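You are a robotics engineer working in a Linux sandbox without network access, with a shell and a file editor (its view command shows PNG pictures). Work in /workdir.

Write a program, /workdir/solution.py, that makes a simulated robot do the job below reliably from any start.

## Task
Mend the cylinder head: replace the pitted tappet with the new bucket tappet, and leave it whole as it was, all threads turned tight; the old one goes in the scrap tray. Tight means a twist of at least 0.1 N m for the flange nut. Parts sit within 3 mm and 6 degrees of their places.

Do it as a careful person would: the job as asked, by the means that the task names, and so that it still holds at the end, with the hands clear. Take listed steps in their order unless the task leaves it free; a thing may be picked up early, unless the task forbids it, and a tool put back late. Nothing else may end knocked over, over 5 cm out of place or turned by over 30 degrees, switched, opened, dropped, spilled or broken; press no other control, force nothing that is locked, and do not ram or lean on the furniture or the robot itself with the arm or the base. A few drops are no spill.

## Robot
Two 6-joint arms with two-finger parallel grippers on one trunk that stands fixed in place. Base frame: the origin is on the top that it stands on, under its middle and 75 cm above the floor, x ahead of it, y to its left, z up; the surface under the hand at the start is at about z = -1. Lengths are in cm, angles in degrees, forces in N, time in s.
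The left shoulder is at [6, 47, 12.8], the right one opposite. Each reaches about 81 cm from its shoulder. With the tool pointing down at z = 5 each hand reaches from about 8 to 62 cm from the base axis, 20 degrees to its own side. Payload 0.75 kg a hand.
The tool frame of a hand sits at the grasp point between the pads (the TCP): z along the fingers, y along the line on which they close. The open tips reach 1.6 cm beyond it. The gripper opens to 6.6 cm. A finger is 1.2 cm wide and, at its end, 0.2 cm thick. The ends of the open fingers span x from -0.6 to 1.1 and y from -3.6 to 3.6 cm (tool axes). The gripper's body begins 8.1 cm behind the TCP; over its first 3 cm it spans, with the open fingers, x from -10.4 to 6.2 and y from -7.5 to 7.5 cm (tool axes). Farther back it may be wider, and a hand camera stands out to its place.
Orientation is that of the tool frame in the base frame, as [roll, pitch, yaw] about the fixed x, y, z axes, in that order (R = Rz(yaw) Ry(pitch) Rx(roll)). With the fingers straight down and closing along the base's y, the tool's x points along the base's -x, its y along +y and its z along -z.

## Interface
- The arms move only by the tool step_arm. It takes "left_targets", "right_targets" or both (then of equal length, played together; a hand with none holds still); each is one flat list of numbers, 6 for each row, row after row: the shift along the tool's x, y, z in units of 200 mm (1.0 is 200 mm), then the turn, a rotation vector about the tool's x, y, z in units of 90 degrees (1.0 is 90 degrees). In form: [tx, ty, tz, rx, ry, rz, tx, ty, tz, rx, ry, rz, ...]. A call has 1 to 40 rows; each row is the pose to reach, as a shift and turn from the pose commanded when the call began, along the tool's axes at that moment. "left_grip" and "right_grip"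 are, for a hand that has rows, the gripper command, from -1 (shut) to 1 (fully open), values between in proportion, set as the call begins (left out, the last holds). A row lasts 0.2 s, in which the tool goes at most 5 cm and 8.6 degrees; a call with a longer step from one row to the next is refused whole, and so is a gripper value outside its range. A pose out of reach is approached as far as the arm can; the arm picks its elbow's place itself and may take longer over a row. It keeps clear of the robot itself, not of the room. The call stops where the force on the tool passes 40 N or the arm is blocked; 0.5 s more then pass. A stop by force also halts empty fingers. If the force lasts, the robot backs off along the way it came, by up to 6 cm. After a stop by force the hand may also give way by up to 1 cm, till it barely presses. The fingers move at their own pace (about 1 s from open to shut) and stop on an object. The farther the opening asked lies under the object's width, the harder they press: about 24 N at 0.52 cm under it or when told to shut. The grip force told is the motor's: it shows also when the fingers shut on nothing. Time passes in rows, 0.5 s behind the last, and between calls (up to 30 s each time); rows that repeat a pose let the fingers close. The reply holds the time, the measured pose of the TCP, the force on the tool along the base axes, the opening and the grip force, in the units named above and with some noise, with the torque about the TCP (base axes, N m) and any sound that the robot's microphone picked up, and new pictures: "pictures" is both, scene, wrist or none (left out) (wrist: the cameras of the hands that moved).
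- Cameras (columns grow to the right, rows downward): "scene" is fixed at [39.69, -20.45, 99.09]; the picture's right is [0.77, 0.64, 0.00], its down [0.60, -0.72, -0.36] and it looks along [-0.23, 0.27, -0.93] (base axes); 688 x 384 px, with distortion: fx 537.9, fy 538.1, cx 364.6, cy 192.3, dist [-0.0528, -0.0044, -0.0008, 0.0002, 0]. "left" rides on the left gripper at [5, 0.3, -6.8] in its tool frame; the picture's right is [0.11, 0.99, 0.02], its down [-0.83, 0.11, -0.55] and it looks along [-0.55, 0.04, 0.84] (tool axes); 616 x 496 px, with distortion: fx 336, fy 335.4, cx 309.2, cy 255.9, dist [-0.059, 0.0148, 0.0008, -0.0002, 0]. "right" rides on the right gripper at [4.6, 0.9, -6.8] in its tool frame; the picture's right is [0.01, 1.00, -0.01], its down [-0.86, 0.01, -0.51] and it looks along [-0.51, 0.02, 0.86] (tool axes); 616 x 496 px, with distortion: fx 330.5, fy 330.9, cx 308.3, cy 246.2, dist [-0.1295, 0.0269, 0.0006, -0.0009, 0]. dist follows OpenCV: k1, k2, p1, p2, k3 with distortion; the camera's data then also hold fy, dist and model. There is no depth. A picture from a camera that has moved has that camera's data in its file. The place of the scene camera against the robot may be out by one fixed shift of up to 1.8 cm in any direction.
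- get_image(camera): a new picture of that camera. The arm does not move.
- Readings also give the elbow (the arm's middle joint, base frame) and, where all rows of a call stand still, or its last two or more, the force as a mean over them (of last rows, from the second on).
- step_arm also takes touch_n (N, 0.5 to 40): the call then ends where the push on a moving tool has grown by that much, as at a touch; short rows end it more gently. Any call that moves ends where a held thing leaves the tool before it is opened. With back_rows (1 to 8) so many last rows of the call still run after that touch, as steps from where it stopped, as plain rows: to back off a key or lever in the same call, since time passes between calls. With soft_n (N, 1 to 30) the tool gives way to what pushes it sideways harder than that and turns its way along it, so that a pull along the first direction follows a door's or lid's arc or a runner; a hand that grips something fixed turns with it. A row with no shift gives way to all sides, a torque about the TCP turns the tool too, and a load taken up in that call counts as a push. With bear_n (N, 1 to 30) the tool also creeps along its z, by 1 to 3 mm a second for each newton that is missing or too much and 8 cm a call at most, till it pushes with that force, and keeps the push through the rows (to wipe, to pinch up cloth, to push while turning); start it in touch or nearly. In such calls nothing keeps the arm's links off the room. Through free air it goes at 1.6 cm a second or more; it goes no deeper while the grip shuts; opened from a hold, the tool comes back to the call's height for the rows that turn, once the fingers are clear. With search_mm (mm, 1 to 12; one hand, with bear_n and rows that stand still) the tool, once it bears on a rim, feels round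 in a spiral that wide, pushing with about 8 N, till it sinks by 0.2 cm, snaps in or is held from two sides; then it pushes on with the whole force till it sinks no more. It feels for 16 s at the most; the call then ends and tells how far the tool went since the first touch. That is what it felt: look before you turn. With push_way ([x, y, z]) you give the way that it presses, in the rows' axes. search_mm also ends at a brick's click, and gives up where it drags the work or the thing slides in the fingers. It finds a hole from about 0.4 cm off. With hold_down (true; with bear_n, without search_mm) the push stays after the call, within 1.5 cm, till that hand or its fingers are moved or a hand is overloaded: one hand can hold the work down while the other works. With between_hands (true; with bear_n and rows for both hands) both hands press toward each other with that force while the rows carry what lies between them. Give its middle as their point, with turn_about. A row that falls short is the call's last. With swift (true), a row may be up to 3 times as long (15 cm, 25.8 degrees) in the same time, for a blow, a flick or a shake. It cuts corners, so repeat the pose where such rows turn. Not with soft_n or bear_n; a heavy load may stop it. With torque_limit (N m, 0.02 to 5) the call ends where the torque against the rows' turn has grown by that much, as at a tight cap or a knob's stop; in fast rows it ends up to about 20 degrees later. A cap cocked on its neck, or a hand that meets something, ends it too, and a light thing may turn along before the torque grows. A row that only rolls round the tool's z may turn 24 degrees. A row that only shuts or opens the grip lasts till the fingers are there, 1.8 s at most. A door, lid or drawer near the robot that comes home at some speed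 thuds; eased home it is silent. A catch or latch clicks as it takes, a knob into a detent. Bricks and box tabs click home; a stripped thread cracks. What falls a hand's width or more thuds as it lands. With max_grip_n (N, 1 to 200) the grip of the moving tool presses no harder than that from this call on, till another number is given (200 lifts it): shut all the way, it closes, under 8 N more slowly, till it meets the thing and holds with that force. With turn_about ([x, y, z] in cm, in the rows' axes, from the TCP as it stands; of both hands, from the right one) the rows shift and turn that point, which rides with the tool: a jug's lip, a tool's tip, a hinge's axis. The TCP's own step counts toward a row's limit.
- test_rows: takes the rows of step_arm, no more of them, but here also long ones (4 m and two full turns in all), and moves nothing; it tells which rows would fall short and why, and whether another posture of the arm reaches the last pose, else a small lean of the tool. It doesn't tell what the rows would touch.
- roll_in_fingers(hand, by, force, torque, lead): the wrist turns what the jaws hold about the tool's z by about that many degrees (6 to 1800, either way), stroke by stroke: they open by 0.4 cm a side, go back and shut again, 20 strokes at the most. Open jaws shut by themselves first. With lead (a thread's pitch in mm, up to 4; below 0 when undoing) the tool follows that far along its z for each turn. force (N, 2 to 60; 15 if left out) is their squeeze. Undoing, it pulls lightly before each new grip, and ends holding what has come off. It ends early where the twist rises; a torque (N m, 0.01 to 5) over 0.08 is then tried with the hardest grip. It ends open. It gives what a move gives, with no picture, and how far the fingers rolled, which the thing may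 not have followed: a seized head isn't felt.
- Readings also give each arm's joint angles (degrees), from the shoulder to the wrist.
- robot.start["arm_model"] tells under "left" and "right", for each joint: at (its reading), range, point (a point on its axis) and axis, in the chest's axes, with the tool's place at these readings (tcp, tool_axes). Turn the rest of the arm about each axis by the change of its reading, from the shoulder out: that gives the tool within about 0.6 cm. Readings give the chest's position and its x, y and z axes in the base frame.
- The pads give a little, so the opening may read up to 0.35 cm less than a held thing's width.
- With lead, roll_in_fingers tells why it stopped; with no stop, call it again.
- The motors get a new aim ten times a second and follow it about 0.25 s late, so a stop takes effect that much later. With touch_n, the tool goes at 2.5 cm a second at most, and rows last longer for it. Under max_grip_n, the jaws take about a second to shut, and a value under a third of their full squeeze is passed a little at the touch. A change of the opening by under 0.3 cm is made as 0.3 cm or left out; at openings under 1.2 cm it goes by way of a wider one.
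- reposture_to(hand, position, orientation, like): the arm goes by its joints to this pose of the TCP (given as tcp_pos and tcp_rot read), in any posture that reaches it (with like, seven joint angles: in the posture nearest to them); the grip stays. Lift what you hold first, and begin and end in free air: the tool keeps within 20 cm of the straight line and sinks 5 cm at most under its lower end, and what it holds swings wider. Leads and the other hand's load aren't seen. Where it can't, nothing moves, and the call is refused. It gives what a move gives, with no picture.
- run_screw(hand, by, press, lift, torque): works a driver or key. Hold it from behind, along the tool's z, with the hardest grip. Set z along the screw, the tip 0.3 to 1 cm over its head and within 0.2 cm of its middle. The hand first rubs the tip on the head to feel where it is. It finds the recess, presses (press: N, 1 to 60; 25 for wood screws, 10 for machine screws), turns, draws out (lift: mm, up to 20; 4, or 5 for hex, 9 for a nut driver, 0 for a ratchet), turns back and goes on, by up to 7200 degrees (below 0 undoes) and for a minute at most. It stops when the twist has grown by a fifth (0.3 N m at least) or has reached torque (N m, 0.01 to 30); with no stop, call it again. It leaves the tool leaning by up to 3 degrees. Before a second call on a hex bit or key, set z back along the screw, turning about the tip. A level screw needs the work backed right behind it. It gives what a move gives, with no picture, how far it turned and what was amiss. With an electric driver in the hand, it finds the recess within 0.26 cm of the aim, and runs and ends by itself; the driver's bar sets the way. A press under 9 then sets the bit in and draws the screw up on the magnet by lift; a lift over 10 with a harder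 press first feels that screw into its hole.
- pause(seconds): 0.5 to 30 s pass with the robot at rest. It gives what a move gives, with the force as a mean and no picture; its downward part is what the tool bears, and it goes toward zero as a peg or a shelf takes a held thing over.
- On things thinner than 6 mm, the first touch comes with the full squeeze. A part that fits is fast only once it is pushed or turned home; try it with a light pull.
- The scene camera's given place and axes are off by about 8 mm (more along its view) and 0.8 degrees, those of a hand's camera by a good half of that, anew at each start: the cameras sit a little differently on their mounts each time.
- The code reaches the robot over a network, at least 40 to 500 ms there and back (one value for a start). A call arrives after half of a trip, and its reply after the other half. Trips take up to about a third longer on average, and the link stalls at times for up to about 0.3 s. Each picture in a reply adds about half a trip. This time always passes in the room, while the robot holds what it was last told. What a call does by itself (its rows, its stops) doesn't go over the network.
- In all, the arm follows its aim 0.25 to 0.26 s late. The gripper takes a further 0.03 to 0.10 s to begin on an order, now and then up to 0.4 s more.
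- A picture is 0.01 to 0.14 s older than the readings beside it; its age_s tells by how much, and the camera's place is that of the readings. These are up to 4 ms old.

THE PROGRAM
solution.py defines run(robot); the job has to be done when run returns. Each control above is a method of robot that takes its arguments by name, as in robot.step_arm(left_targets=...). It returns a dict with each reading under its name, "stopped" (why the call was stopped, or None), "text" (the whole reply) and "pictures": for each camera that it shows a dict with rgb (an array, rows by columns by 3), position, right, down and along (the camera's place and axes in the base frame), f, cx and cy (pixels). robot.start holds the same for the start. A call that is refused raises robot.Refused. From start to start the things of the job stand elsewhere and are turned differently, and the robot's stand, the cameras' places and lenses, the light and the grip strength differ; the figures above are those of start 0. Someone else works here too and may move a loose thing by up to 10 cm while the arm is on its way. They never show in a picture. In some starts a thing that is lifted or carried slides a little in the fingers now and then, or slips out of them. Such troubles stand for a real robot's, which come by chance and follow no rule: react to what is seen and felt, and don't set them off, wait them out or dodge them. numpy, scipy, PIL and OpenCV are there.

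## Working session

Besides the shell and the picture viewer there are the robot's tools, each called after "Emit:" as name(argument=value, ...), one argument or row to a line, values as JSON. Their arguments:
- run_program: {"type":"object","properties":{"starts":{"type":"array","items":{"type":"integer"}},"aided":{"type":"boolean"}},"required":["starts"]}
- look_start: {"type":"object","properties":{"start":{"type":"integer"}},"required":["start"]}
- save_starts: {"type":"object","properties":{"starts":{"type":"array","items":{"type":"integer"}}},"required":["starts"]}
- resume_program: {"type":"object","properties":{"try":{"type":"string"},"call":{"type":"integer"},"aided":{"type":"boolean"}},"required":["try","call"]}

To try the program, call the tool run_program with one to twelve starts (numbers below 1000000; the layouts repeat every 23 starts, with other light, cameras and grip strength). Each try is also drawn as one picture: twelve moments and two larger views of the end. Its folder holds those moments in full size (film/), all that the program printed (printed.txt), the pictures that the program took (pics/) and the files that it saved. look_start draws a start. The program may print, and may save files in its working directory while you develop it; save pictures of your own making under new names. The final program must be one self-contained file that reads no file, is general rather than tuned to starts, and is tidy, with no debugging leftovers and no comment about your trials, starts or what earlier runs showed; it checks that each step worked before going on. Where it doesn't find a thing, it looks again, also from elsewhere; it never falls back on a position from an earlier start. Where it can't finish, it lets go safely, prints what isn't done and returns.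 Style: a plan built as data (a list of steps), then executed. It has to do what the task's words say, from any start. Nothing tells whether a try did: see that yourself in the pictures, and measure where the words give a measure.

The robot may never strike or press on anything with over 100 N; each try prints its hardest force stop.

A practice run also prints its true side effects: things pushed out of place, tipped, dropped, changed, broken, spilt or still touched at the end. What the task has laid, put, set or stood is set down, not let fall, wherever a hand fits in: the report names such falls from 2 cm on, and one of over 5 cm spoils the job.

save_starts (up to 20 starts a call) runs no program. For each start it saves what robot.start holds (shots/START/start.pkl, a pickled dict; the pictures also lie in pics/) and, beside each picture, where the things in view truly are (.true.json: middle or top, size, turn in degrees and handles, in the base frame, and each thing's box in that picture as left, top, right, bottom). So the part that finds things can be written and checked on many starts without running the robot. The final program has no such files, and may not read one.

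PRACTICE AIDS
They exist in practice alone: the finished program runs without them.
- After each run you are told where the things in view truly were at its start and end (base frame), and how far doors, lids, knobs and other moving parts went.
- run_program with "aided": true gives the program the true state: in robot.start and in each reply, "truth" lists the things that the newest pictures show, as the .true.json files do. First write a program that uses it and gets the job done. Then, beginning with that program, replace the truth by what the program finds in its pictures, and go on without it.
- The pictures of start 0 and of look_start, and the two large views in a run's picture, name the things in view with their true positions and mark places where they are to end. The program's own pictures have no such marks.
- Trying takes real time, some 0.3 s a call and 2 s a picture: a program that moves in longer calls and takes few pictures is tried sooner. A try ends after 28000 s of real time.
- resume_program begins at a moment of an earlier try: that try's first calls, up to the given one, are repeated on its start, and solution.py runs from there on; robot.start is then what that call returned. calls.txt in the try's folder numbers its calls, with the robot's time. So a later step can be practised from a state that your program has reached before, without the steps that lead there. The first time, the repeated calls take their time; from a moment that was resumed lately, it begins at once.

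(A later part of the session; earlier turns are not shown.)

```bash
cd /workdir && cat src/70_hands.py
```

```text
# ---------------------------------------------------------------------------------------------------- handling

AROUND = np.r_[np.zeros((1, 3)), 11 * circle(5), 24 * circle(8)]


def count_near(spot, others):
    return sum(norm((spot - other)[:2]) < 1.5 for other in others)


class Hands(Workplace):
    """Finding, taking, carrying and seating parts."""
    CLEAR_MATCH = 0.5

    def match(self, view, part, poses, reach):
        """The pose of a resting part, within reach of the given ones, that agrees best with a view, and how well."""
        steps = np.arange(-reach, reach + 0.01, 0.15)
        pose = best_match(view, part.shape, poses, grid(steps, steps, [0]).reshape(-1, 3))
        rocking = [5, 0.5] if part.kind is SHAFT else [0.01, 0.01]
        swivel = 10 if len(part.swivelled(pose)) > 1 else 0.01
        return fit_shape(view, part.shape, pose, [1, 1, 0.05, *rocking, swivel], turn("z", yaw_of(pose)))

    def sight(self, view, part, reach):
        """Tells whether a view shows a resting part about where it is thought to be, and notes its exact pose."""
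        pose, score = self.match(view, part, part.swivelled(part.pose), reach)
        trace_part("  sight", self, view, part, pose, "score", score, "moved", pose[:3, 3] - part.position)
        part.pose, part.state = (pose, LOOSE) if score > self.CLEAR_MATCH else (part.pose, LOST)
        return part.state == LOOSE

    def match_seated(self, view, part):
        """The pose of a part in or straight over its place, and how well it agrees; the deeper, the less its play."""
        steps, play = np.arange(-1.2, 1.21, 0.15), 0.1 if part.round else 0.28
        shifts = grid(steps, steps, np.arange(0, part.kind.entry + 0.1, 0.15)).reshape(-1, 3)
        shifts = shifts[norm(shifts * FLAT, axis=1) < play * (1 + 3 * (shifts[:, 2] / part.kind.entry) ** 2)]
        turns = range(0, 60, 10) if part.kind is NUT else [0]
        pose = best_match(view, part.shape, [part.home @ frame(axes=turn("z", yaw)) for yaw in turns], shifts,
                          0.03 * norm(shifts * (FLAT / play + UP), axis=1))
        return fit_shape(view, part.shape, pose, [0.05, 0.05, 0.3, 2, 1, 2], self.head.axes)

    @staticmethod
    def match_lodged(view, part):
        """The pose of a tappet or the camshaft that rests awry on its place, and how well it agrees."""
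        if part.kind not in (TAPPET, SHAFT):
            return None, 0.0
        pose, score = fit_shape(view, part.shape, best_match(view, part.shape, *part.lodgings()), [0.05] * 3 + [10] * 3)
        return pose, score * (tilt_of(pose) > 14 or part.kind is SHAFT and norm((pose - part.home)[:3, 3]) > 0.6)

    def check_seated(self, view, part):
        """See whether a part is in its place, rests just over it, is lodged on it or is not there."""
        pose, score = self.match_seated(view, part)
        lodged, rival = self.match_lodged(view, part)
        trace_part("  seated", self, view, part, pose, "score", score, "lodged", rival)
        if rival > max(score, self.CLEAR_MATCH) + 0.04:
            part.pose, part.state = lodged, LOOSE
        elif score < self.CLEAR_MATCH - 0.05 or pose[2, 3] < part.home[2, 3] - 0.3:
            part.state = LOST
        elif part.kind is NUT or norm((pose - part.home)[:3, 3]) < 0.3 and askew(pose, part.home) < 6:
            part.pose, part.state = part.home, FITTED
        else:
            part.pose, part.state = pose, UNSEATED

    def look_at_place(self, arm, part):
        """A slantwise view, in which a part differs from the bore or the pedestal under it."""
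        return self.look_at(arm, part.home[:3, 3], 15, self.head.axes[:, 1])

    def without_others(self, view, part):
        """A view without the head's fixed features and the other parts."""
        if view:
            for x, y, length, width, rounding, top in HEAD_BLOCKS[1:]:
                corners = grid([-1, 1], [-1, 1], [top, -DECK_HEIGHT * (top < 0)]).reshape(-1, 3)
                corners = self.head.at(corners * [length + rounding, width + rounding, 1] + [x, y, 0])
                view.cover(corners[~self.head.hides(corners, view.pose[:3, 3])])
            for other in self.parts.values():
                if other is not part and other.state != LOST:
                    view.cover(carry(other.pose, other.shape.points))
        return view

    def candidates(self, views, part, rests, middle, reach):
        """The spots of the bench and the deck on which the views suggest that a part lies, best first."""
        steps = [np.arange(-limit, limit, 0.3) for limit in np.broadcast_to(reach, 2)]
        found = search(views, part.shape, [pose for rest in rests for pose in part.lying(*rest)],
                       self.bench.floor(grid(steps[0] + middle[0], steps[1] + middle[1], [0])[:, :, 0]),
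                       partial(self.bench.promise, part), 0.6 * (len(views) > 1))
        taken = [other.position for other in self.parts.values() if other.state == LOOSE]
        spots = []
        for score, pose in found:
            spot = self.bench.floor(carry(pose, part.waist))
            if count_near(spot, taken + spots) == 0 and count_near(spot, part.misses) < 2:
                spots.append(spot)
                trace("  candidate", part.name, score, spot, tilt_of(pose)) if len(spots) < 4 else None
        return spots

    def flange_seen(self, views, pose):
        """How clearly views show the flange of a camshaft that has this pose."""
        flange, shifts = flange_shape(self.head.size), grid([-0.2, 0, 0.2], [-0.2, 0, 0.2], [0]).reshape(-1, 3)
        return sum(edge_scores(view, view.edge_maps(2), flange, pose, shifts).max() ** 2 for view in views if view)

    def right_way_round(self, pose, view):
        """The camshaft's lobes look alike either way round, so look at both its ends."""
        poses = [pose, pose @ frame(axes=turn("z", 180))]
        ends = [carry(each, self.head.size * FLANGE) for each in poses]
        views = [view] + [self.look_at(self.nearest_arm(end), end, 20) for end in ends]
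        return max(poses, key=partial(self.flange_seen, views))

    def recognise(self, part, spot):
        """Look at a spot from above and from the side; tells whether the part lies there, and notes on which face."""
        arm, distance = self.nearest_arm(spot), 15 + 0.7 * part.kind.block[0]
        above = self.without_others(self.look_at(arm, spot + UP, distance) or self.look_at(arm, spot + UP, 26), part)
        if above is None:
            return False
        guesses = [self.match(above, part, frame(spot) @ poses, 1.5) for rest in part.kind.rests
                   for poses in np.array_split(part.lying(*rest), 2) if len(poses)]
        pose, score = max(guesses, key=lambda guess: guess[1])
        trace_part("  recognise", self, above, part, pose, "scores", [(round(tilt_of(p)), round(s, 2)) for p, s in guesses])
        if score < self.CLEAR_MATCH - 0.08:
            return False
        across = unit(np.cross(pose[:3, 0 if part.kind is SHAFT else 1], UP))
        aside = self.without_others(self.look_at(arm, carry(pose, part.waist), distance, across), part) or above
        verdicts = []
        for first, score in guesses:
            pose, again = self.match(aside, part, part.swivelled(first), 0.6)
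            evidence = sum(len(part.shape.seen(pose, view)[0]) * (value - 0.4) for view, value in ((above, score), (aside, again)))
            verdicts.append((evidence * (1 + 0.08 * pose[:3, 2] @ part.pose[:3, 2]), (score + again) / 2, pose))
        evidence, score, pose = max(verdicts, key=lambda verdict: verdict[0])
        trace_part("  verdict", self, aside, part, pose, "scores", [(round(tilt_of(p)), round(e), round(s, 2)) for e, s, p in verdicts])
        if score > self.CLEAR_MATCH and evidence > 15:
            part.pose, part.state = self.right_way_round(pose, above) if part.kind is SHAFT else pose, LOOSE
        return part.state == LOOSE

    def find(self, part):
        """Look for a lost part in its place if it fell near that, then around where it was; tells whether it is found."""
        origin = part.position if part.last_held is None else part.last_held
        if part.state == LOST and part.home is not None and count_near(part.home[:3, 3], part.misses) < 2:
            if norm(origin[:2] - part.home[:2, 3]) < 12 and origin[2] > self.head.position[2]:
                view = self.look_at_place(self.nearest_arm(origin), part)
                if view:
                    self.check_seated(view, part)
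        elsewhere = [part.position] * int(norm((part.position - origin)[:2]) > 6)
        for point in self.bench.floor(np.array([*elsewhere, *(origin + AROUND)])):
            if part.state == LOST and (self.head.covers(point) or self.bench.openness(point[None])[0] > 0.25):
                view = self.without_others(self.look_at(self.nearest_arm(point), point + UP, 27), part)
                if view:
                    any(self.recognise(part, spot) for spot in self.candidates([view], part, part.kind.rests, point, 18)[:2])
        return part.state != LOST

    def check_hold(self, arm):
        """See how the part lies in the fingers now."""
        part, view = arm.load, self.look(arm)
        view.covered = np.zeros_like(view.covered)
        last, axes = view.tool @ arm.in_hand, view.tool[:3, :3]
        pad = view.tool @ frame(PAD)
        slides = grid(np.arange(-0.9, 0.91, 0.15), [0], np.arange(-0.6, 1.21, 0.15)).reshape(-1, 3)
        fits = [fit_shape(view, part.shape, last, [0.1, 0.05, 0.05, 1, 1.5, 1], axes)]
        for tilts in np.array_split(np.arange(-30, 31, 2 if part.kind is SHAFT else 6), 3):
            slid = best_match(view, part.shape, [pad @ frame(axes=turn("y", tilt)) @ inv(pad) @ last for tilt in tilts],
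                              slides @ axes.T, 0.002 * np.abs(tilts)[:, None] + 0.08 * norm(slides, axis=1))
            fits.append(fit_shape(view, part.shape, slid, [0.2, 0.05, 0.1, 1, 3, 1], axes))
        maps = view.edge_maps(0)
        odds = [np.log1p(explained(view, maps, part.shape, pose)) - 0.008 * askew(pose, last) for pose, _ in fits]
        pose, score = fits[np.argmax(np.add(odds, [0.1, 0, 0, 0]))]
        trace_part("  hold", self, view, part, pose, "score", score, "slid", axes.T @ (pose - last)[:3, 3], np.degrees(axes.T @ rotation_vector(pose[:3, :3] @ last[:3, :3].T)))
        if score > self.CLEAR_MATCH - 0.08:
            arm.in_hand = inv(view.tool) @ pose
        part.pose = view.tool @ arm.in_hand

    def holder(self, part):
        return next((arm for arm in self.arms if arm.load is part), None)

    def close_on(self, arm, part, goal):
        """Lower the fingers and shut them; on the camshaft, right beside a lobe, which keeps its heavy end up."""
        arm.move(goal, 0.4)
        arm.settle(goal, 0.13, 0.18, 3)
        if part.kind is SHAFT:
            arm.stay(grip=SHAFT.width * part.size + 0.3)
            arm.settle(shifted(goal, 0.18 * part.pose[:3, 0]), 0.08, 0.2, 3)
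        arm.stay(grip=0, look=True)
        self.look(arm)
        widths = sorted([part.kind.width * part.size, part.span(inv(part.pose) @ goal)])
        slack = 0.3 + 0.25 * fallen(part.pose)
        if not widths[0] - slack < arm.opening + 0.1 < widths[1] + slack:
            trace("  opening", arm.opening)
            self.let_go(arm, part)
            part.note_miss()
            raise Trouble(f"the fingers did not close on the {part.name}")
        self.note_load(arm, part)

    def note_load(self, arm, part):
        """The pads have drawn the part to the middle and square to them."""
        in_hand = inv(arm.pose) @ part.pose
        faces = {CAP: [0, 1, 0], SHAFT: [0, 1, 1]}.get(part.kind, UP if abs(in_hand[1, 2]) > 0.7 else FLAT)
        normal = in_hand[:3, :3] @ unit(in_hand[1, :3] * faces)
        arm.in_hand = frame(in_hand[:3, 3] * [1, 0, 1], rotation(np.cross(normal, [0, 1, 0])) @ in_hand[:3, :3])
        if part.kind is NUT and not fallen(part.pose):
            arm.in_hand = arm.in_hand @ frame(axes=turn("z", wrap(yaw_of(inv(arm.in_hand)), 60)))
        arm.load, arm.held_width, part.state = part, min(arm.opening, part.kind.width * part.size), HELD
        self.check_hold(arm)

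    def let_go(self, arm, part):
        """Ease the push, open the fingers and rise."""
        arm.load = None
        arm.move(arm.pose)
        arm.stay(grip=max(part.kind.opening, arm.opening + 0.6))
        arm.move(raised(arm.pose, 3.5), 1.0, look=True)
        return self.look(arm)

    def fitting_costs(self, arm, part):
        """The holds with which a part can be taken from its place or put there, their leans and their costs."""
        holds, leans = part.holds(part.kind.lean)
        return holds, leans, 0.01 * np.abs(leans) + self.costs(arm, part.home @ holds, part.kind.opening, spare=part)

    def take_out(self, part, preferred):
        """Grip a part in its place on the head and lift it clear."""
        choices = {arm: self.fitting_costs(arm, part) for arm in self.arms}
        arm = min(self.arms, key=lambda arm: choices[arm][2].min() + 0.3 * (arm is not preferred))
        holds, _, costs = choices[arm]
        goal = part.pose @ holds[costs.argmin()]
        trace(" take_out", part.name, arm.side, "cost", costs.min(), "yaw", yaw_of(goal), "lean", between(goal[:3, 2], -UP))
        above = shifted(goal, (part.kind.depth + part.kind.block[3] + 0.7) * UP)
        self.travel(arm, shifted(above, max(0, self.head.at(0, 0, 8.2)[2] - above[2, 3]) * UP), part.kind.opening, True)
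        self.look(arm)
        if arm.position[2] > above[2, 3] + 1.5:
            arm.settle(frame([*goal[:2, 3], arm.position[2]], goal[:3, :3]), 0.2, 1.0)
            arm.move(above, 1.0, look=True)
            self.look(arm)
        arm.settle(above, 0.12, 0.3)
        self.close_on(arm, part, goal)
        arm.move(shifted(arm.pose, (part.kind.entry + 1.2) * UP), 0.3, look=True)
        self.check_hold(arm)

    def pick(self, arm, part, hold):
        """Pick a part off the bench; False if it turns out to lie otherwise than was thought."""
        low = part.kind.depth + part.kind.block[3] / 2 + 0.8 + fallen(part.pose)
        for height, reach in ((4.0, 1.5), (low, 0.45)):
            before = part.pose
            self.travel(arm, raised(part.pose @ hold, height), max(part.kind.opening, part.span(hold) + 0.8), True)
            if not self.sight(self.look(arm), part, reach):
                raise Trouble(f"the {part.name} is no longer where it was")
            if askew(part.pose, before) > 15 and not part.round:
                return False
        goal = part.pose @ hold
        arm.settle(raised(goal, low), 0.1, 0.3)
        self.close_on(arm, part, goal)
        arm.move(shifted(arm.pose, 2 * UP), 0.7)
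        return True

    def fetch(self, part, holds, extras, limit):
        """Pick up a loose part in the easiest way, given each arm's extra costs; None if no way is easy enough."""
        for _ in range(3):
            cost, index, arm = min(((*self.cheapest(arm, part.pose @ holds, part.kind.opening, extra, spare=part), arm)
                                    for arm, extra in extras.items()), key=lambda choice: choice[0])
            trace(" fetch", part.name, arm.side, "cost", cost, "yaw", yaw_of(part.pose @ holds[index]), "lean", between(holds[index][:3, 2], -UP))
            if cost > limit:
                return None
            if self.pick(arm, part, holds[index]):
                return arm
        raise Trouble(f"the {part.name} does not stay as it was seen")

    def take_anyhow(self, part, preferred):
        """Get a part into a hand; over one that has fallen, the hand leans toward its top if there is room for that."""
        holds = part.waist_holds() if fallen(part.pose) else part.holds(part.steepest)[0]
        slants = tilt_of(holds).max() - tilt_of(holds)
        skew = np.maximum(0, [part.span(hold) - part.kind.width * part.size - 0.4 for hold in holds])
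        extra = 0.008 * slants + 0.8 * fallen(part.pose) * (slants > 3) + skew
        arm = self.holder(part) or self.fetch(part, holds, {arm: extra + 0.3 * (arm is not preferred) for arm in self.arms}, 2.8)
        if arm is None:
            part.note_miss()
            raise Trouble(f"the {part.name} lies out of reach")
        return arm

    def room_for(self, part, poses):
        """How much bare bench is left round a part in each pose, and how far it is from the edge or something large."""
        centres, radius = part.footprint()
        points = self.bench.floor(carry_each(poses, centres))
        room, edge = self.bench.room(points)
        for other in self.parts.values():
            if other.state == LOOSE:
                room = np.minimum(room, other.distance(points))
        return room.min(axis=1) - radius, edge.min(axis=1)

    @staticmethod
    def landing(arm):
        """The axes in which the held part is let go of, to tip onto the most upright face that a lean allows."""
        axes, lean = down(arm.yaw) @ arm.in_hand[:3, :3], arm.load.steepest
        slant, tilts = tilt_of(axes), [tilt for tilt, _ in arm.load.kind.rests]
        rest = next((tilt for tilt in tilts if slant < tilt + 2.1 * lean), tilts[-1])
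        return rotation(unit(np.cross(axes[:, 2], UP)) * np.radians(min(slant - rest, lean + 2))) @ axes

    def free_place(self, arm, taker):
        """A pose for the held part on bare bench, where the given arm can take it again."""
        part, landing = arm.load, self.landing(arm)
        spots = self.bench.cells[::2, ::2][self.bench.bare[::2, ::2]]
        turns = np.arange(-180, 180, 15 if part.kind is SHAFT else 30)
        places = np.array([frame(spot) for spot in spots])[:, None] @ [frame(axes=turn("z", angle)) for angle in turns]
        places = places.reshape(-1, 4, 4)
        poses = places @ part.laid(np.zeros(3), landing)
        room, edge = self.room_for(part, poses)
        extra = (0.06 * np.maximum(0, 3.5 - room) ** 2 + 0.025 * np.maximum(0, 10 - edge) + 9 * (room < 0.8)
                 + sum(0.0025 * norm(places[:, :2, 3] - near[:2], axis=1) for near in (self.head.position, arm.position))
                 + 0.0003 * np.resize(np.abs(turns), len(poses)))
        if taker is arm:
            extra += 0.015 * np.maximum(0, 14 - np.abs(places[:, 1, 3]))
        else:
            extra += taker.chain.strain(np.array([pad_at(spot + UP, bearing(spot - taker.base), -part.kind.lean / 2)
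                                                  for spot in spots])).repeat(len(turns))
        tools = [poses @ inv(arm.in_hand)]
        if fallen(landing):
            toward_top = rotation(unit(np.cross(UP, landing[:, 2])) * np.radians(part.steepest))
            tools.append(places @ frame(2 * UP, toward_top @ down(yaw_of(landing @ arm.in_hand[:3, :3].T))))
        cost, index = self.cheapest(arm, np.stack(tools, axis=1), part.kind.opening, extra)
        trace(" free_place", part.name, poses[index][:3, 3], yaw_of(poses[index]), "tilt", tilt_of(landing), "room", room[index], "cost", cost)
        if cost > 9:
            raise Trouble(f"there is no room for the {part.name} on the bench")
        return poses[index]

    def press(self, arm, goal, pace=0.25, look=False):
        """Push down a little beyond a pose; tells how far above it the tool stays."""
        arm.move(shifted(goal, -0.45 * UP), pace, pressing=True, look=look)
        trace("  press", arm.position - goal[:3, 3], arm.reading("contact_force"), arm.reply["stopped"])
        return arm.position[2] - goal[2, 3]

    def set_down(self, arm, pose):
        """Lower the held part until it stands, and let go; tells whether it is then seen there."""
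        part = arm.load
        goal = pose @ inv(arm.in_hand)
        self.travel(arm, shifted(goal, UP))
        unloaded = arm.push
        for lower in np.arange(0, 1.3, 0.3):
            if self.press(arm, shifted(goal, -lower * UP)) > -0.22 or arm.push > max(unloaded, 5) + 8:
                break
        part.state = LOST
        view = self.let_go(arm, part)
        if tilt_of(pose) > 8:
            return self.recognise(part, self.bench.floor(carry(part.pose, part.waist)))
        part.pose = frame(part.position, turn("z", yaw_of(part.pose)))
        return self.sight(view, part, 0.9)

    def park(self, arm, taker):
        """Stand the held part on a free place, after a look that the place is still free."""
        part = arm.load
        for _ in range(5):
            pose, in_hand = self.free_place(arm, taker), arm.in_hand
            self.travel(arm, shifted(pose @ inv(in_hand), 6 * UP), look=True)
            self.check_hold(arm)
            self.bench.revise(self.look_past(arm))
            if self.room_for(part, pose[None])[0][0] > 0.5 and askew(in_hand, arm.in_hand) < 6:
                break
        if not self.set_down(arm, pose):
            raise Trouble(f"the {part.name} does not stand where it was put")

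    def set_right(self, part):
        """Bring a part that has fallen onto the bench and upright, by a quarter turn with each grip."""
        for _ in range(6):
            arm = self.holder(part)
            if not (arm and fallen(down() @ arm.in_hand[:3, :3])
                    or part.state == LOOSE and (fallen(part.pose) or self.head.covers(part.position))):
                return
            arm = self.take_anyhow(part, self.nearest_arm(part.position))
            self.park(arm, arm)
        raise Trouble(f"the {part.name} does not come to stand upright")

    def fitting_pose(self, arm):
        """The pose in which the held part is best put in its place, and its cost; a round part goes in at any turn."""
        part = arm.load
        turns = range(0, 360, 15) if part.round else [0]
        poses = np.array([part.home @ frame(axes=turn("z", angle)) for angle in turns])
        cost, index = self.cheapest(arm, poses @ inv(arm.in_hand), part.kind.opening)
        return poses[index], cost

    def holds_well(self, arm):
        kind = arm.load.kind
        return (between(arm.in_hand[2, :3], -UP) < kind.lean + 9 and abs(arm.in_hand[0, 3] - kind.aside) < 0.4 + kind.aside
                and self.fitting_pose(arm)[1] < 1.7)

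    def take_for_fitting(self, part, arms):
        """Get a part into a hand as it must be held to go in its place, by way of a better place if need be."""
        taker, extras = self.nearest_arm(part.home[:3, 3]), {}
        if self.holder(part) in arms and self.holds_well(self.holder(part)):
            return self.holder(part)
        for arm in arms:
            holds, leans, costs = self.fitting_costs(arm, part)
            extras[arm] = np.array([costs[leans == lean].min() for lean in leans]) if part.round else costs
        for limit in (0.8, 1.3, 1.7):
            arm = not self.holder(part) and self.fetch(part, holds, extras, limit)
            if arm:
                return arm
            self.park(self.take_anyhow(part, taker), taker)
        raise Trouble(f"the {part.name} cannot be gripped for fitting")

    def hover(self, arm, pose, within, aside=np.zeros(3)):
        """Bring the held part to just above its pose on the head; aside keeps it off a neighbour on its way down."""
        part = arm.load
        low = shifted(pose, (part.kind.entry * part.size + 0.5) * UP)
        high = shifted(pose, (self.head.at(0, 0, STUD_TOP + 1.5)[2] + part.height - pose[2, 3]) * UP + aside)
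        if norm((part.pose - pose)[:2, 3]) > 0.7 or askew(part.pose, pose) > 6:
            self.travel(arm, high @ inv(arm.in_hand), look=True)
            self.check_hold(arm)
            if not self.holds_well(arm):
                raise Trouble(f"the {part.name} has turned in the fingers")
            arm.settle(high @ inv(arm.in_hand), 0.2, 0.6)
        arm.move(shifted(low, aside / 2) @ inv(arm.in_hand), 0.8, look=True)
        self.check_hold(arm)
        arm.settle(low @ inv(arm.in_hand), within, 0.25, 8)
        trace("  hover", part.name, (part.pose - low)[:3, 3], askew(part.pose, low))

    def seat(self, arm, aside):
        """Lower the held part into its place, feeling for the way in where it does not go by itself."""
        part, pose = arm.load, self.fitting_pose(arm)[0]
        entry = part.kind.entry * part.size
        for attempt in range(5):
            self.hover(arm, pose, 0.06, aside * (attempt == 0))
            goal = pose @ inv(arm.in_hand)
            if self.press(arm, shifted(goal, (entry - 0.6) * UP), 0.2) > 0.05:
                arm.stay(2, bear_n=6, search_mm=3)
                trace("  searched", arm.position - goal[:3, 3], arm.reply["stopped"])
                if arm.position[2] - goal[2, 3] > entry - 0.55:
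                    continue
            for height in np.arange(0, entry - 0.6, 0.8)[::-1]:
                if height < arm.position[2] - goal[2, 3] and self.press(arm, shifted(goal, height * UP)) > 0.25:
                    break
            self.check_hold(arm)
            if part.position[2] - pose[2, 3] < min(0.8, entry - 0.65):
                part.state = LOST
                view = self.let_go(arm, part)
                self.check_seated(part.kind is TAPPET and self.look_at_place(arm, part) or view, part)
                return
        arm.move(shifted(arm.pose, (entry + 1) * UP), 0.5)
        self.park(arm, arm)
```

```bash
cd /workdir && cat src/60_job.py src/50_bench.py
```

```text
# ---------------------------------------------------------------------------------------------------- getting about

class Workplace:
    """What is known of the bench, and how the hands see it and get about over it."""

    def __init__(self, robot):
        self.arms = [Arm(robot, "right"), Arm(robot, "left")]
        self.head = self.bench = self.calibration = self.busy = None
        self.views, self.parts, self.stops = [], {}, []

    @staticmethod
    def home(arm):
        return frame([24, 36 * arm.sign, 28], down())

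    def start_afresh(self):
        """Forget where hands were stopped and grips missed; what was in the way may be gone by now."""
        self.stops.clear()
        for part in self.parts.values():
            part.misses.clear()

    def nearest_arm(self, point):
        return min(self.arms, key=lambda arm: norm(arm.base - point))

    def look(self, arm):
        """The hand's present view, with the arm's pose corrected by the holes that it shows."""
        if arm.view is None:
            arm.stay(look=True)
        view, arm.fix = arm.view, np.eye(4)
        view.head = self.head
        arm.place_view(view)
        seen, pixels = match_holes(view, self.head, 0.8) if self.head.covers(arm.position, 2) else ([], [])
        if len(seen):
            holes, tool = self.head.at(HOLES[seen]), view.tool
            change = adjust(lambda v: (view.project(holes, tool @ nudge(v) @ arm.eye) - pixels).ravel() / 0.25,
                            [0.08] * 3 + [0.12] * 3, rounds=2)
            arm.fix = tool @ nudge(change) @ inv(tool)
            arm.place_view(view, arm.fix)
            trace("  look", arm.side, seen, change)
        trace_view(view)
        return view

    def look_past(self, arm):
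        """The hand's present view without what it holds."""
        view = self.look(arm)
        if arm.load:
            view.cover(carry(view.tool @ arm.in_hand, arm.load.shape.points))
            view.covered = cv2.dilate(view.covered, np.ones((15, 15)))
        return view

    def glance(self, arm, pose):
        arm.move(pose, look=True)
        self.views.append(arm.view)
        return arm.view

    def find_head(self, arm):
        for x, y, yaw in ((17, 5, 0), (15, 0, 0), (22, 8, 20), (14, 12, -20), (25, 2, 0), (12, 4, 0)):
            head = spot_head(self.glance(arm, frame([x, y * arm.sign, 26], down(yaw * arm.sign, 12))), DECK_HEIGHT - 0.5)
            if head:
                return head
        raise Trouble("the cylinder head was not found")

    def calibrate(self, arm):
        """Look over an arm's side of the bench, then at the head from all sides."""
        for x, y, lean in ((28, 40, 5), (24, 27, 22), (14, 25, 22), (4, 25, 22), (16, 18, 12)):
            self.glance(arm, frame([x, y * arm.sign, 29], down(0, lean)))
        rough = self.find_head(arm)
        self.calibration = self.calibration or Calibration(rough)
        self.calibration.sightings.append((arm.view, *match_holes(arm.view, rough, 2.0)))
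        self.calibration.add_arm(arm, [view for view in self.views if view.arm is arm])
        self.head = self.calibration.solve()
        for along, across, height, yaw in ((4, 3, 12, 0), (3, 0, 14, 80), (3, 1, 13, 35), (0, 1, 13, -35),
                                           (1, 0, 14, -80), (9, 2, 11, 0)):
            spot = self.head.position + [across, along * arm.sign, height]
            reach = (spot - arm.base) * FLAT
            view = self.glance(arm, frame(spot - unit(reach) * max(0, norm(reach) - 50), down(yaw * arm.sign)))
            self.calibration.sightings.append((view, *match_holes(view, self.head, 1.6)))
            self.head = self.calibration.solve()
        arm.move(frame(arm.position + 4 * UP, down()))
        arm.move(self.home(arm))
        for view in self.views:
            view.arm.place_view(view)

    def clearance(self, points, spare=None):
        """How far points are from the fixed things and from the parts that rest somewhere."""
        return np.min([self.bench.distance(points)] + [part.distance(points) for part in self.parts.values()
                                                       if part is not spare and part.state not in (HELD, LOST)], axis=0)

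    def risks(self, arm, poses, opening, margin=0.0, spare=None):
        """For each pose, the risk from known things (1 at a touch or a limit of the arm) and from unseen ones."""
        points = hand_points(opening)
        body = np.nonzero(points[:, 2] < -5)[0]
        wanted = margin + 0.15 + 0.08 * (TIP - points[:, 2])
        if arm.load and margin:
            load = carry(arm.in_hand, arm.load.shape.points[::len(arm.load.shape.points) // 60])
            points, wanted = np.r_[points, load], np.r_[wanted, margin * (0.65 + 0.14 * norm(load, axis=1))]
        points = carry_each(poses, points)
        gaps = [self.clearance(points, spare)]
        gaps += [rod_distance(points, other.base * FLAT, other.base, 7.5) for other in self.arms]
        gaps += [rod_distance(points, *carry(self.home(other), [[0, 0, -9], [0, 0, -20]]), 10)
                 for other in self.arms if other is not arm]
        near = np.maximum(0, 1 - np.min(gaps, axis=0) / wanted).max(axis=1)
        unseen = np.minimum(self.bench.doubt(points) / 4, 1)
        low = np.clip(np.minimum(3 * unseen, self.head.bench + 5.5 - points[..., 2]), 0, 1)[:, body].max(axis=1)
        barred = sum(0.5 * (norm((poses - stop)[:, :3] * [6, 6, 6, 1], axis=(1, 2)) < 8) for stop in self.stops)
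        return arm.chain.strain(poses) + near ** 2 + barred, 0.4 * unseen.mean(axis=1) + 0.12 * unseen.max(axis=1) + 0.9 * low

    def costs(self, arm, poses, opening, margin=0.0, spare=None):
        """The risks of poses, with the strain of rising from them."""
        return sum(self.risks(arm, poses, opening, margin, spare)) + 0.4 * arm.chain.strain(frame(6 * UP) @ poses)

    def cheapest(self, arm, choices, opening, extra=0.0, margin=0.0, spare=None):
        """The least sum of a choice's cost and its extra, and which choice has it; a choice is a pose or several."""
        def summed(measure, chosen):
            return measure(chosen.reshape(-1, 4, 4)).reshape(len(chosen), -1).sum(axis=1)

        extra = np.broadcast_to(extra, len(choices))
        least = extra + summed(arm.chain.strain, choices)
        order, best = np.argsort(least), (np.inf, 0)
        for batch in np.array_split(order, len(order) // 100 + 1)[:25]:
            if least[batch[0]] >= best[0]:
                break
            costs = extra[batch] + summed(lambda poses: self.costs(arm, poses, opening, margin, spare), choices[batch])
            best = min(best, (costs.min(), batch[costs.argmin()]))
        return best

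    def route(self, arm, start, goal, opening):
        """The cost and the poses of the lowest clear way between two poses: up, round the shoulder, down."""
        if norm((goal - start)[:2, 3]) < 0.7 and askew(goal, start) < 6:
            return 0.0, straight(start, goal, 2.0)
        floor, best = min(start[2, 3], goal[2, 3]), (np.inf, [])
        for effort, rise, pull in sorted((0.006 * rise + 0.004 * pull, rise, pull)
                                         for rise in (0, 1.5, *range(3, 28, 2)) for pull in (0, 5, 10, 16)):
            if effort >= best[0]:
                break
            level = arm.arc(start, goal, floor + rise, pull)
            up, descent = straight(start, level[0], 2.0)[:-1], straight(level[-1], goal, 2.0)
            known, unseen = self.risks(arm, np.array(up + level + descent), opening, 1.6)
            cost = effort + known[len(up):-len(descent)].max() + 0.15 * unseen.sum()
            best = min(best, (cost, up + level[:1] + level + level[-1:] + descent), key=lambda way: way[0])
        return best

    def way_to(self, arm, goal, opening):
        """The route to a pose and its cost; by way of the hand's home where that is clearly safer."""
        cost, way = self.route(arm, arm.pose, goal, opening)
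        if cost > 0.5:
            first, out = self.route(arm, arm.pose, self.home(arm), opening)
            second, back = self.route(arm, self.home(arm), goal, opening)
            if first + second < cost - 0.1:
                return first + second, out + back
        return cost, way

    def travel(self, arm, goal, grip=None, look=False):
        """Bring a hand to a pose in free air, after the other hand has made way."""
        if self.busy not in (None, arm):
            self.travel(self.busy, self.home(self.busy))
        self.busy = arm
        if not self.head.covers(goal[:3, 3], 2):
            arm.fix = np.eye(4)
        for _ in range(3):
            cost, way = self.way_to(arm, goal, max(arm.opening, grip or 0))
            trace("  route", arm.side, goal[:3, 3], yaw_of(goal), "cost", cost, "top", max(p[2, 3] for p in way), len(way)) if cost else None
            stopped = arm.follow(way, grip=grip, look=look)["stopped"]
            miss = goal[:3, 3] - arm.position
            if norm(miss) < 1.5:
                return
            trace("  SHORT", miss, stopped)
            if stopped or miss[2] < -1 and arm.push > 24:
                self.stops.append(arm.pose)
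                arm.move(shifted(arm.pose, 2 * UP + unit((arm.base - arm.position) * FLAT)))
                if norm(miss[:2]) < 5:
                    break
        self.stops.append(goal)
        raise Trouble(f"the {arm.side} hand does not get where it should")

    def look_at(self, arm, point, distance, across=None):
        """A view of a point from about that far, from above or slantwise along a level direction; None if out of reach."""
        sight = arm.eye[:3, 3] + distance * arm.eye[:3, :3] @ unit(np.array([0, -0.48 if arm.load else -0.25, 1]))
        poses = np.array([frame(point - down(yaw, lean) @ sight, down(yaw, lean))
                          for yaw in range(0, 360, 20) for lean in (20, 10, 0, -12, -24)])
        eyes = (poses @ arm.eye)[:, :3, 3]
        rays = unit(eyes - point)
        extra = 0.3 * (1 - rays[:, 2]) + 2.0 * self.head.hides(point, eyes) + 0.0003 * between(poses[:, :3, 1], arm.pose[:3, 1])
        if across is not None:
            screened = self.clearance(point + np.arange(1.5, 6, 0.5)[:, None, None] * rays).min(axis=0) < 0.3
            extra += np.abs(0.65 - np.abs(rays @ across)) + 0.6 * screened
        cost, index = self.cheapest(arm, poses, OPEN, extra, margin=1.0)
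        if cost > 1.8 or self.way_to(arm, poses[index], OPEN)[0] > 1.0:
            return None
        self.travel(arm, poses[index], grip=None if arm.load else OPEN, look=True)
        return self.look_past(arm)


# ---------------------------------------------------------------------------------------------------- the bench

TRAY = np.array([6.1, 4.8, 2.4])
TRAY_FLOOR = 0.4
# The head's fixed features as upright blocks: middle, half length, half width, rounding, top.
HEAD_BLOCKS = np.array([(0, 0, 13.9, 6.05, 0.5, 0)]
                       + [(x, y, 1.65, 1.4, 0, 2 - DECK_HEIGHT) for x in (-9.75, 9.75) for y in (-7.35, 7.35)]
                       + [(0, y, 13.5, 0, 0.4, RIM[2]) for y in (-5.65, 5.65)]
                       + [(x, 0, 0, 5.65, 0.4, RIM[2]) for x in (-13.47, 13.47)]
                       + [(x, 0, 0.82, 2.96, 0, 2.68) for x in BEARINGS]
                       + [(x, y, 0, 0, 0.4, STUD_TOP) for x in BEARINGS for y in (-STUD_SPAN, STUD_SPAN)])


def tint(colour):
    """Hue and saturation as the angle and size of a complex number."""
    return colour @ np.exp(2j * np.pi * np.arange(3) / 3).astype(np.complex64) / (colour.max(axis=-1) + 10)


def hand_points(opening):
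    """Points on a hand, in tool axes."""
    points = []
    for back in (0, 0.8, 1.6, 2.6, 3.6, 4.8, 6, 7.5, 9):
        across = np.linspace(-0.15 - 0.35 * min(back, 5.5), 0.85 + 0.2 * min(back, 5.5), 3)
        outward = opening / 2 + np.linspace(0, 0.17 + 0.45 * back, 3)
        points.append(grid(across, np.r_[outward, -outward], [TIP - back]))
    points.append(grid([-3.5, 0, 3.5], np.linspace(-7.5, 7.5, 7), [-8.1, -11]))
    points.append(grid([-10.4, -8, -5.5], [-2.6, 0, 2.6], [-8.1, -11.5, -15]))
    points.append(grid([4, 6.2], [-1.5, 0.3, 2.1], [-6.2, -9]))
    points += [4 * circle(8) - back * UP for back in (15, 20)]
    return np.vstack([part.reshape(-1, 3) for part in points])


class Bench:
    """A map of the bench in cells of 1 cm: where it is bare, and how tall things elsewhere can be at the most."""

    def __init__(self, head, views):
        self.head = head
        self.cells = grid(np.arange(-30, 67), np.arange(-75, 76), [head.bench])[:, :, 0]
        self.tallest, self.votes = np.full(self.cells.shape[:2], 28.0), np.zeros(self.cells.shape[:2])
        self.balance, self.wood = {}, {}
        for arm in {view.arm for view in views}:
            self.learn_colours(arm, [view for view in views if view.arm is arm])
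        for view in views:
            self.vote(view)
        for view in views:
            self.carve(view)
        self.occupied = ndimage.binary_dilation(ndimage.binary_erosion(self.votes < 0, np.ones((5, 5))), np.ones((3, 3)))
        self.tray = self.find_tray(views)

    def shown(self, points, view):
        return view.shows(view.project(points)) & ~self.head.hides(points, view.pose[:3, 3])

    def learn_colours(self, arm, views):
        """A camera's white balance from the head's grey rim, and the commonest clear colour around the head."""
        def colours(points):
            return np.vstack([view.sample(view.project(points[self.shown(points, view)]), view.colour) for view in views])

        rim = colours(self.head.at(grid(np.arange(-12, 12.1, 0.5), [-5.65, 5.65], [RIM[2]]).reshape(-1, 3))) + 1
        rim = rim[rim.max(axis=1) <= max(245, np.percentile(rim.max(axis=1), 25))]
        self.balance[arm] = np.median(rim.mean(axis=1, keepdims=True) / rim, axis=0)
        around = grid(np.arange(-26, 26.1, 0.5), np.arange(-18, 18.1, 0.5), [-DECK_HEIGHT]).reshape(-1, 3)
        tints = tint(colours(self.head.at(around)) * self.balance[arm])
        tints = tints[(np.abs(tints) > 0.15) & (np.angle(tints) > 0.15)]
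        tints = tints[::len(tints) // 1500 + 1]
        near = np.abs(tints[:, None] - tints) < 0.07
        self.wood[arm] = tints[near[near.sum(axis=1).argmax()]].mean()

    def tints(self, view):
        return tint(cv2.GaussianBlur(view.colour, (0, 0), 1.0) * self.balance[view.arm])

    def bare_pixels(self, view):
        ratio = self.tints(view) / self.wood[view.arm]
        glare = view.colour.max(axis=2) > 245
        return ((np.angle(ratio) > -0.22) & (np.angle(ratio) < 0.25 + 0.3 * glare) & (np.abs(ratio) > 0.62)
                & (np.abs(ratio) < 1.45) & (view.grey > 30)).astype(np.uint8)

    def red_pixels(self, view):
        tints = self.tints(view)
        return ((tints.real > 0.45) & (np.abs(tints - 0.68) < 0.8 * np.abs(tints - self.wood[view.arm]))).astype(np.uint8)

    def deck_pixels(self, view):
        """The pixels that show the bare deck or its holes."""
        pixels = grid(*map(np.arange, view.grey.shape))[..., ::-1]
        points = view.on_level(pixels, self.head.position[2])
        inside, tints = self.head.covers(points, -0.8), self.tints(view)
        plain = inside & (np.abs(self.head.local(points)[..., 1]) > 3) & (view.covered == 0)
        if not plain.any():
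            return plain
        usual = np.median(tints.real[plain]) + 1j * np.median(tints.imag[plain])
        holes = np.min([norm(points - hole, axis=-1) for hole in self.head.at(HOLES)], axis=0) < HOLE_RADIUS
        return inside & (holes | (np.abs(tints - usual) < 0.09) & (view.grey > 0.55 * np.median(view.grey[plain])))

    def vote(self, view):
        steep = self.shown(self.cells, view) * np.maximum(0, unit(view.pose[:3, 3] - self.cells)[..., 2] - 0.4) ** 3
        self.votes += steep * (2.0 * view.sample(view.project(self.cells), self.bare_pixels(view)) - 1)

    @property
    def bare(self):
        patches = ndimage.label(ndimage.binary_opening(np.pad(self.votes[1:-1, 1:-1] > 0, 1), np.ones((3, 3))))[0]
        return (np.bincount(patches.ravel())[patches] > 250) & (patches > 0)

    def carve(self, view):
        """Every ray that ends on bare bench has passed through free air."""
        bare, eye = cv2.erode(self.bare_pixels(view), np.ones((5, 5))), view.pose[:3, 3]
        for height in np.arange(0, eye[2] - self.head.bench - 2, 1.5):
            ends = eye + (self.cells + height * UP - eye) / (1 - height / (eye[2] - self.head.bench))
            free = self.shown(ends, view) & (view.sample(view.project(ends), bare) > 0) & (self.read(self.bare, ends) > 0)
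            self.tallest[free] = np.minimum(self.tallest[free], height)

    def revise(self, view):
        """Strike off the cells on which a new view shows something."""
        steep = self.shown(self.cells, view) & (unit(view.pose[:3, 3] - self.cells)[..., 2] > 0.7)
        taken = steep & (view.sample(view.project(self.cells), self.bare_pixels(view)) == 0)
        self.votes[ndimage.binary_opening(taken, np.ones((2, 2)))] = -1

    def read(self, field, points):
        index = np.moveaxis((points - self.cells[0, 0])[..., :2], -1, 0)
        return ndimage.map_coordinates(field.astype(float), index, order=1, mode="nearest")

    def room(self, points):
        """How far points are from anything but bare bench, and from the bench's edge or something large."""
        bare = self.bare
        large = ndimage.binary_opening(~bare & ~self.head.covers(self.cells, 3), np.ones((11, 11)))
        return [self.read(ndimage.distance_transform_edt(free), points) for free in (bare, ~large)]

    def openness(self, points):
        """The share of bare bench around points."""
        return self.read(ndimage.uniform_filter(self.bare.astype(float), 11), points)

    def in_tray(self, points, radius):
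        return self.tray is not None and norm((points - self.tray)[..., :2], axis=-1) < radius

    def floor(self, points):
        """The points of the deck, the tray or the bench that lie under points."""
        level = np.where(self.head.covers(points), self.head.position[2], self.head.bench + TRAY_FLOOR * self.in_tray(points, 5.5))
        return points * FLAT + level[..., None] * UP

    def promise(self, part, spots, view):
        """How much each spot looks as if it bore something as large as a part, with bare ground around it."""
        def share(radius):
            pixels = view.project(spots[:, None] + radius * circle(12) + part.height / 2 * UP)
            shown = view.shows(pixels)
            return (view.sample(pixels, ground) * shown).sum(axis=1) / np.maximum(shown.sum(axis=1), 6)

        ground = self.bare_pixels(view) | self.red_pixels(view) | self.deck_pixels(view)
        free = self.shown(spots + part.height * UP, view) & (self.distance(spots + 0.6 * UP) > 0.3)
        free &= (self.read(self.occupied, spots) < 0.5) | self.in_tray(spots, 7) | self.head.covers(spots)
        return free * share(0.9 + 1.1 * sum(part.kind.block[1:3])) * (1 - 0.6 * share(0.45))

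    def doubt(self, points):
        """How deep points lie in space that no camera has seen to be free, apart from around the head and the mast."""
        known = self.head.covers(self.cells, 4) | (norm(self.cells[..., :2] - [-2, 0], axis=-1) < 10)
        tallest = np.where(known, np.minimum(self.tallest, 3), ndimage.median_filter(self.tallest, 3))
        height = self.read(tallest, points)
        return np.maximum(0, height - np.maximum(points[..., 2] - self.head.bench, 0))

    def distance(self, points):
        """How far points are from the head, the mast and the bench."""
        local = self.head.local(points)
        return np.min([self.head.size * block_distance(local, block) for block in HEAD_BLOCKS]
                      + [block_distance(points, np.array([0, 0, 0, 0, 5.7, 8.5])),
                         rod_distance(points, [0, 0, 10], [-17, 0, 55], 3.3), points[..., 2] - self.head.bench + 0.6], axis=0)

    def find_tray(self, views):
        """The middle of the red tray's floor, or None."""
        cells = grid(np.arange(-25, 55, 0.5), np.arange(-55, 55, 0.5), [self.head.bench])[:, :, 0]
        votes, seen = np.zeros(cells.shape[:2]), np.zeros(cells.shape[:2])
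        for view in views:
            levels = np.array([cells + TRAY_FLOOR * UP, cells + TRAY[2] * UP])
            shown = self.shown(levels, view).all(axis=0)
            votes += shown * (1.5 * view.sample(view.project(levels), self.red_pixels(view)).all(axis=0) - 0.5)
            seen += shown
        evidence = np.clip(2 * votes / np.maximum(seen, 1), -1, 1)
        offsets = grid(np.arange(-8, 8.1, 0.5), np.arange(-8, 8.1, 0.5), [0])[:, :, 0]
        boxes = [(np.abs(offsets @ turn("z", yaw)) <= TRAY).all(axis=-1) for yaw in range(0, 180, 10)]
        match = np.max([cv2.filter2D(evidence, -1, box / box.sum()) for box in boxes], axis=0)
        return cells[match > match.max() - 0.01].mean(axis=0) + TRAY_FLOOR * UP if match.max() > 0.3 else None
```

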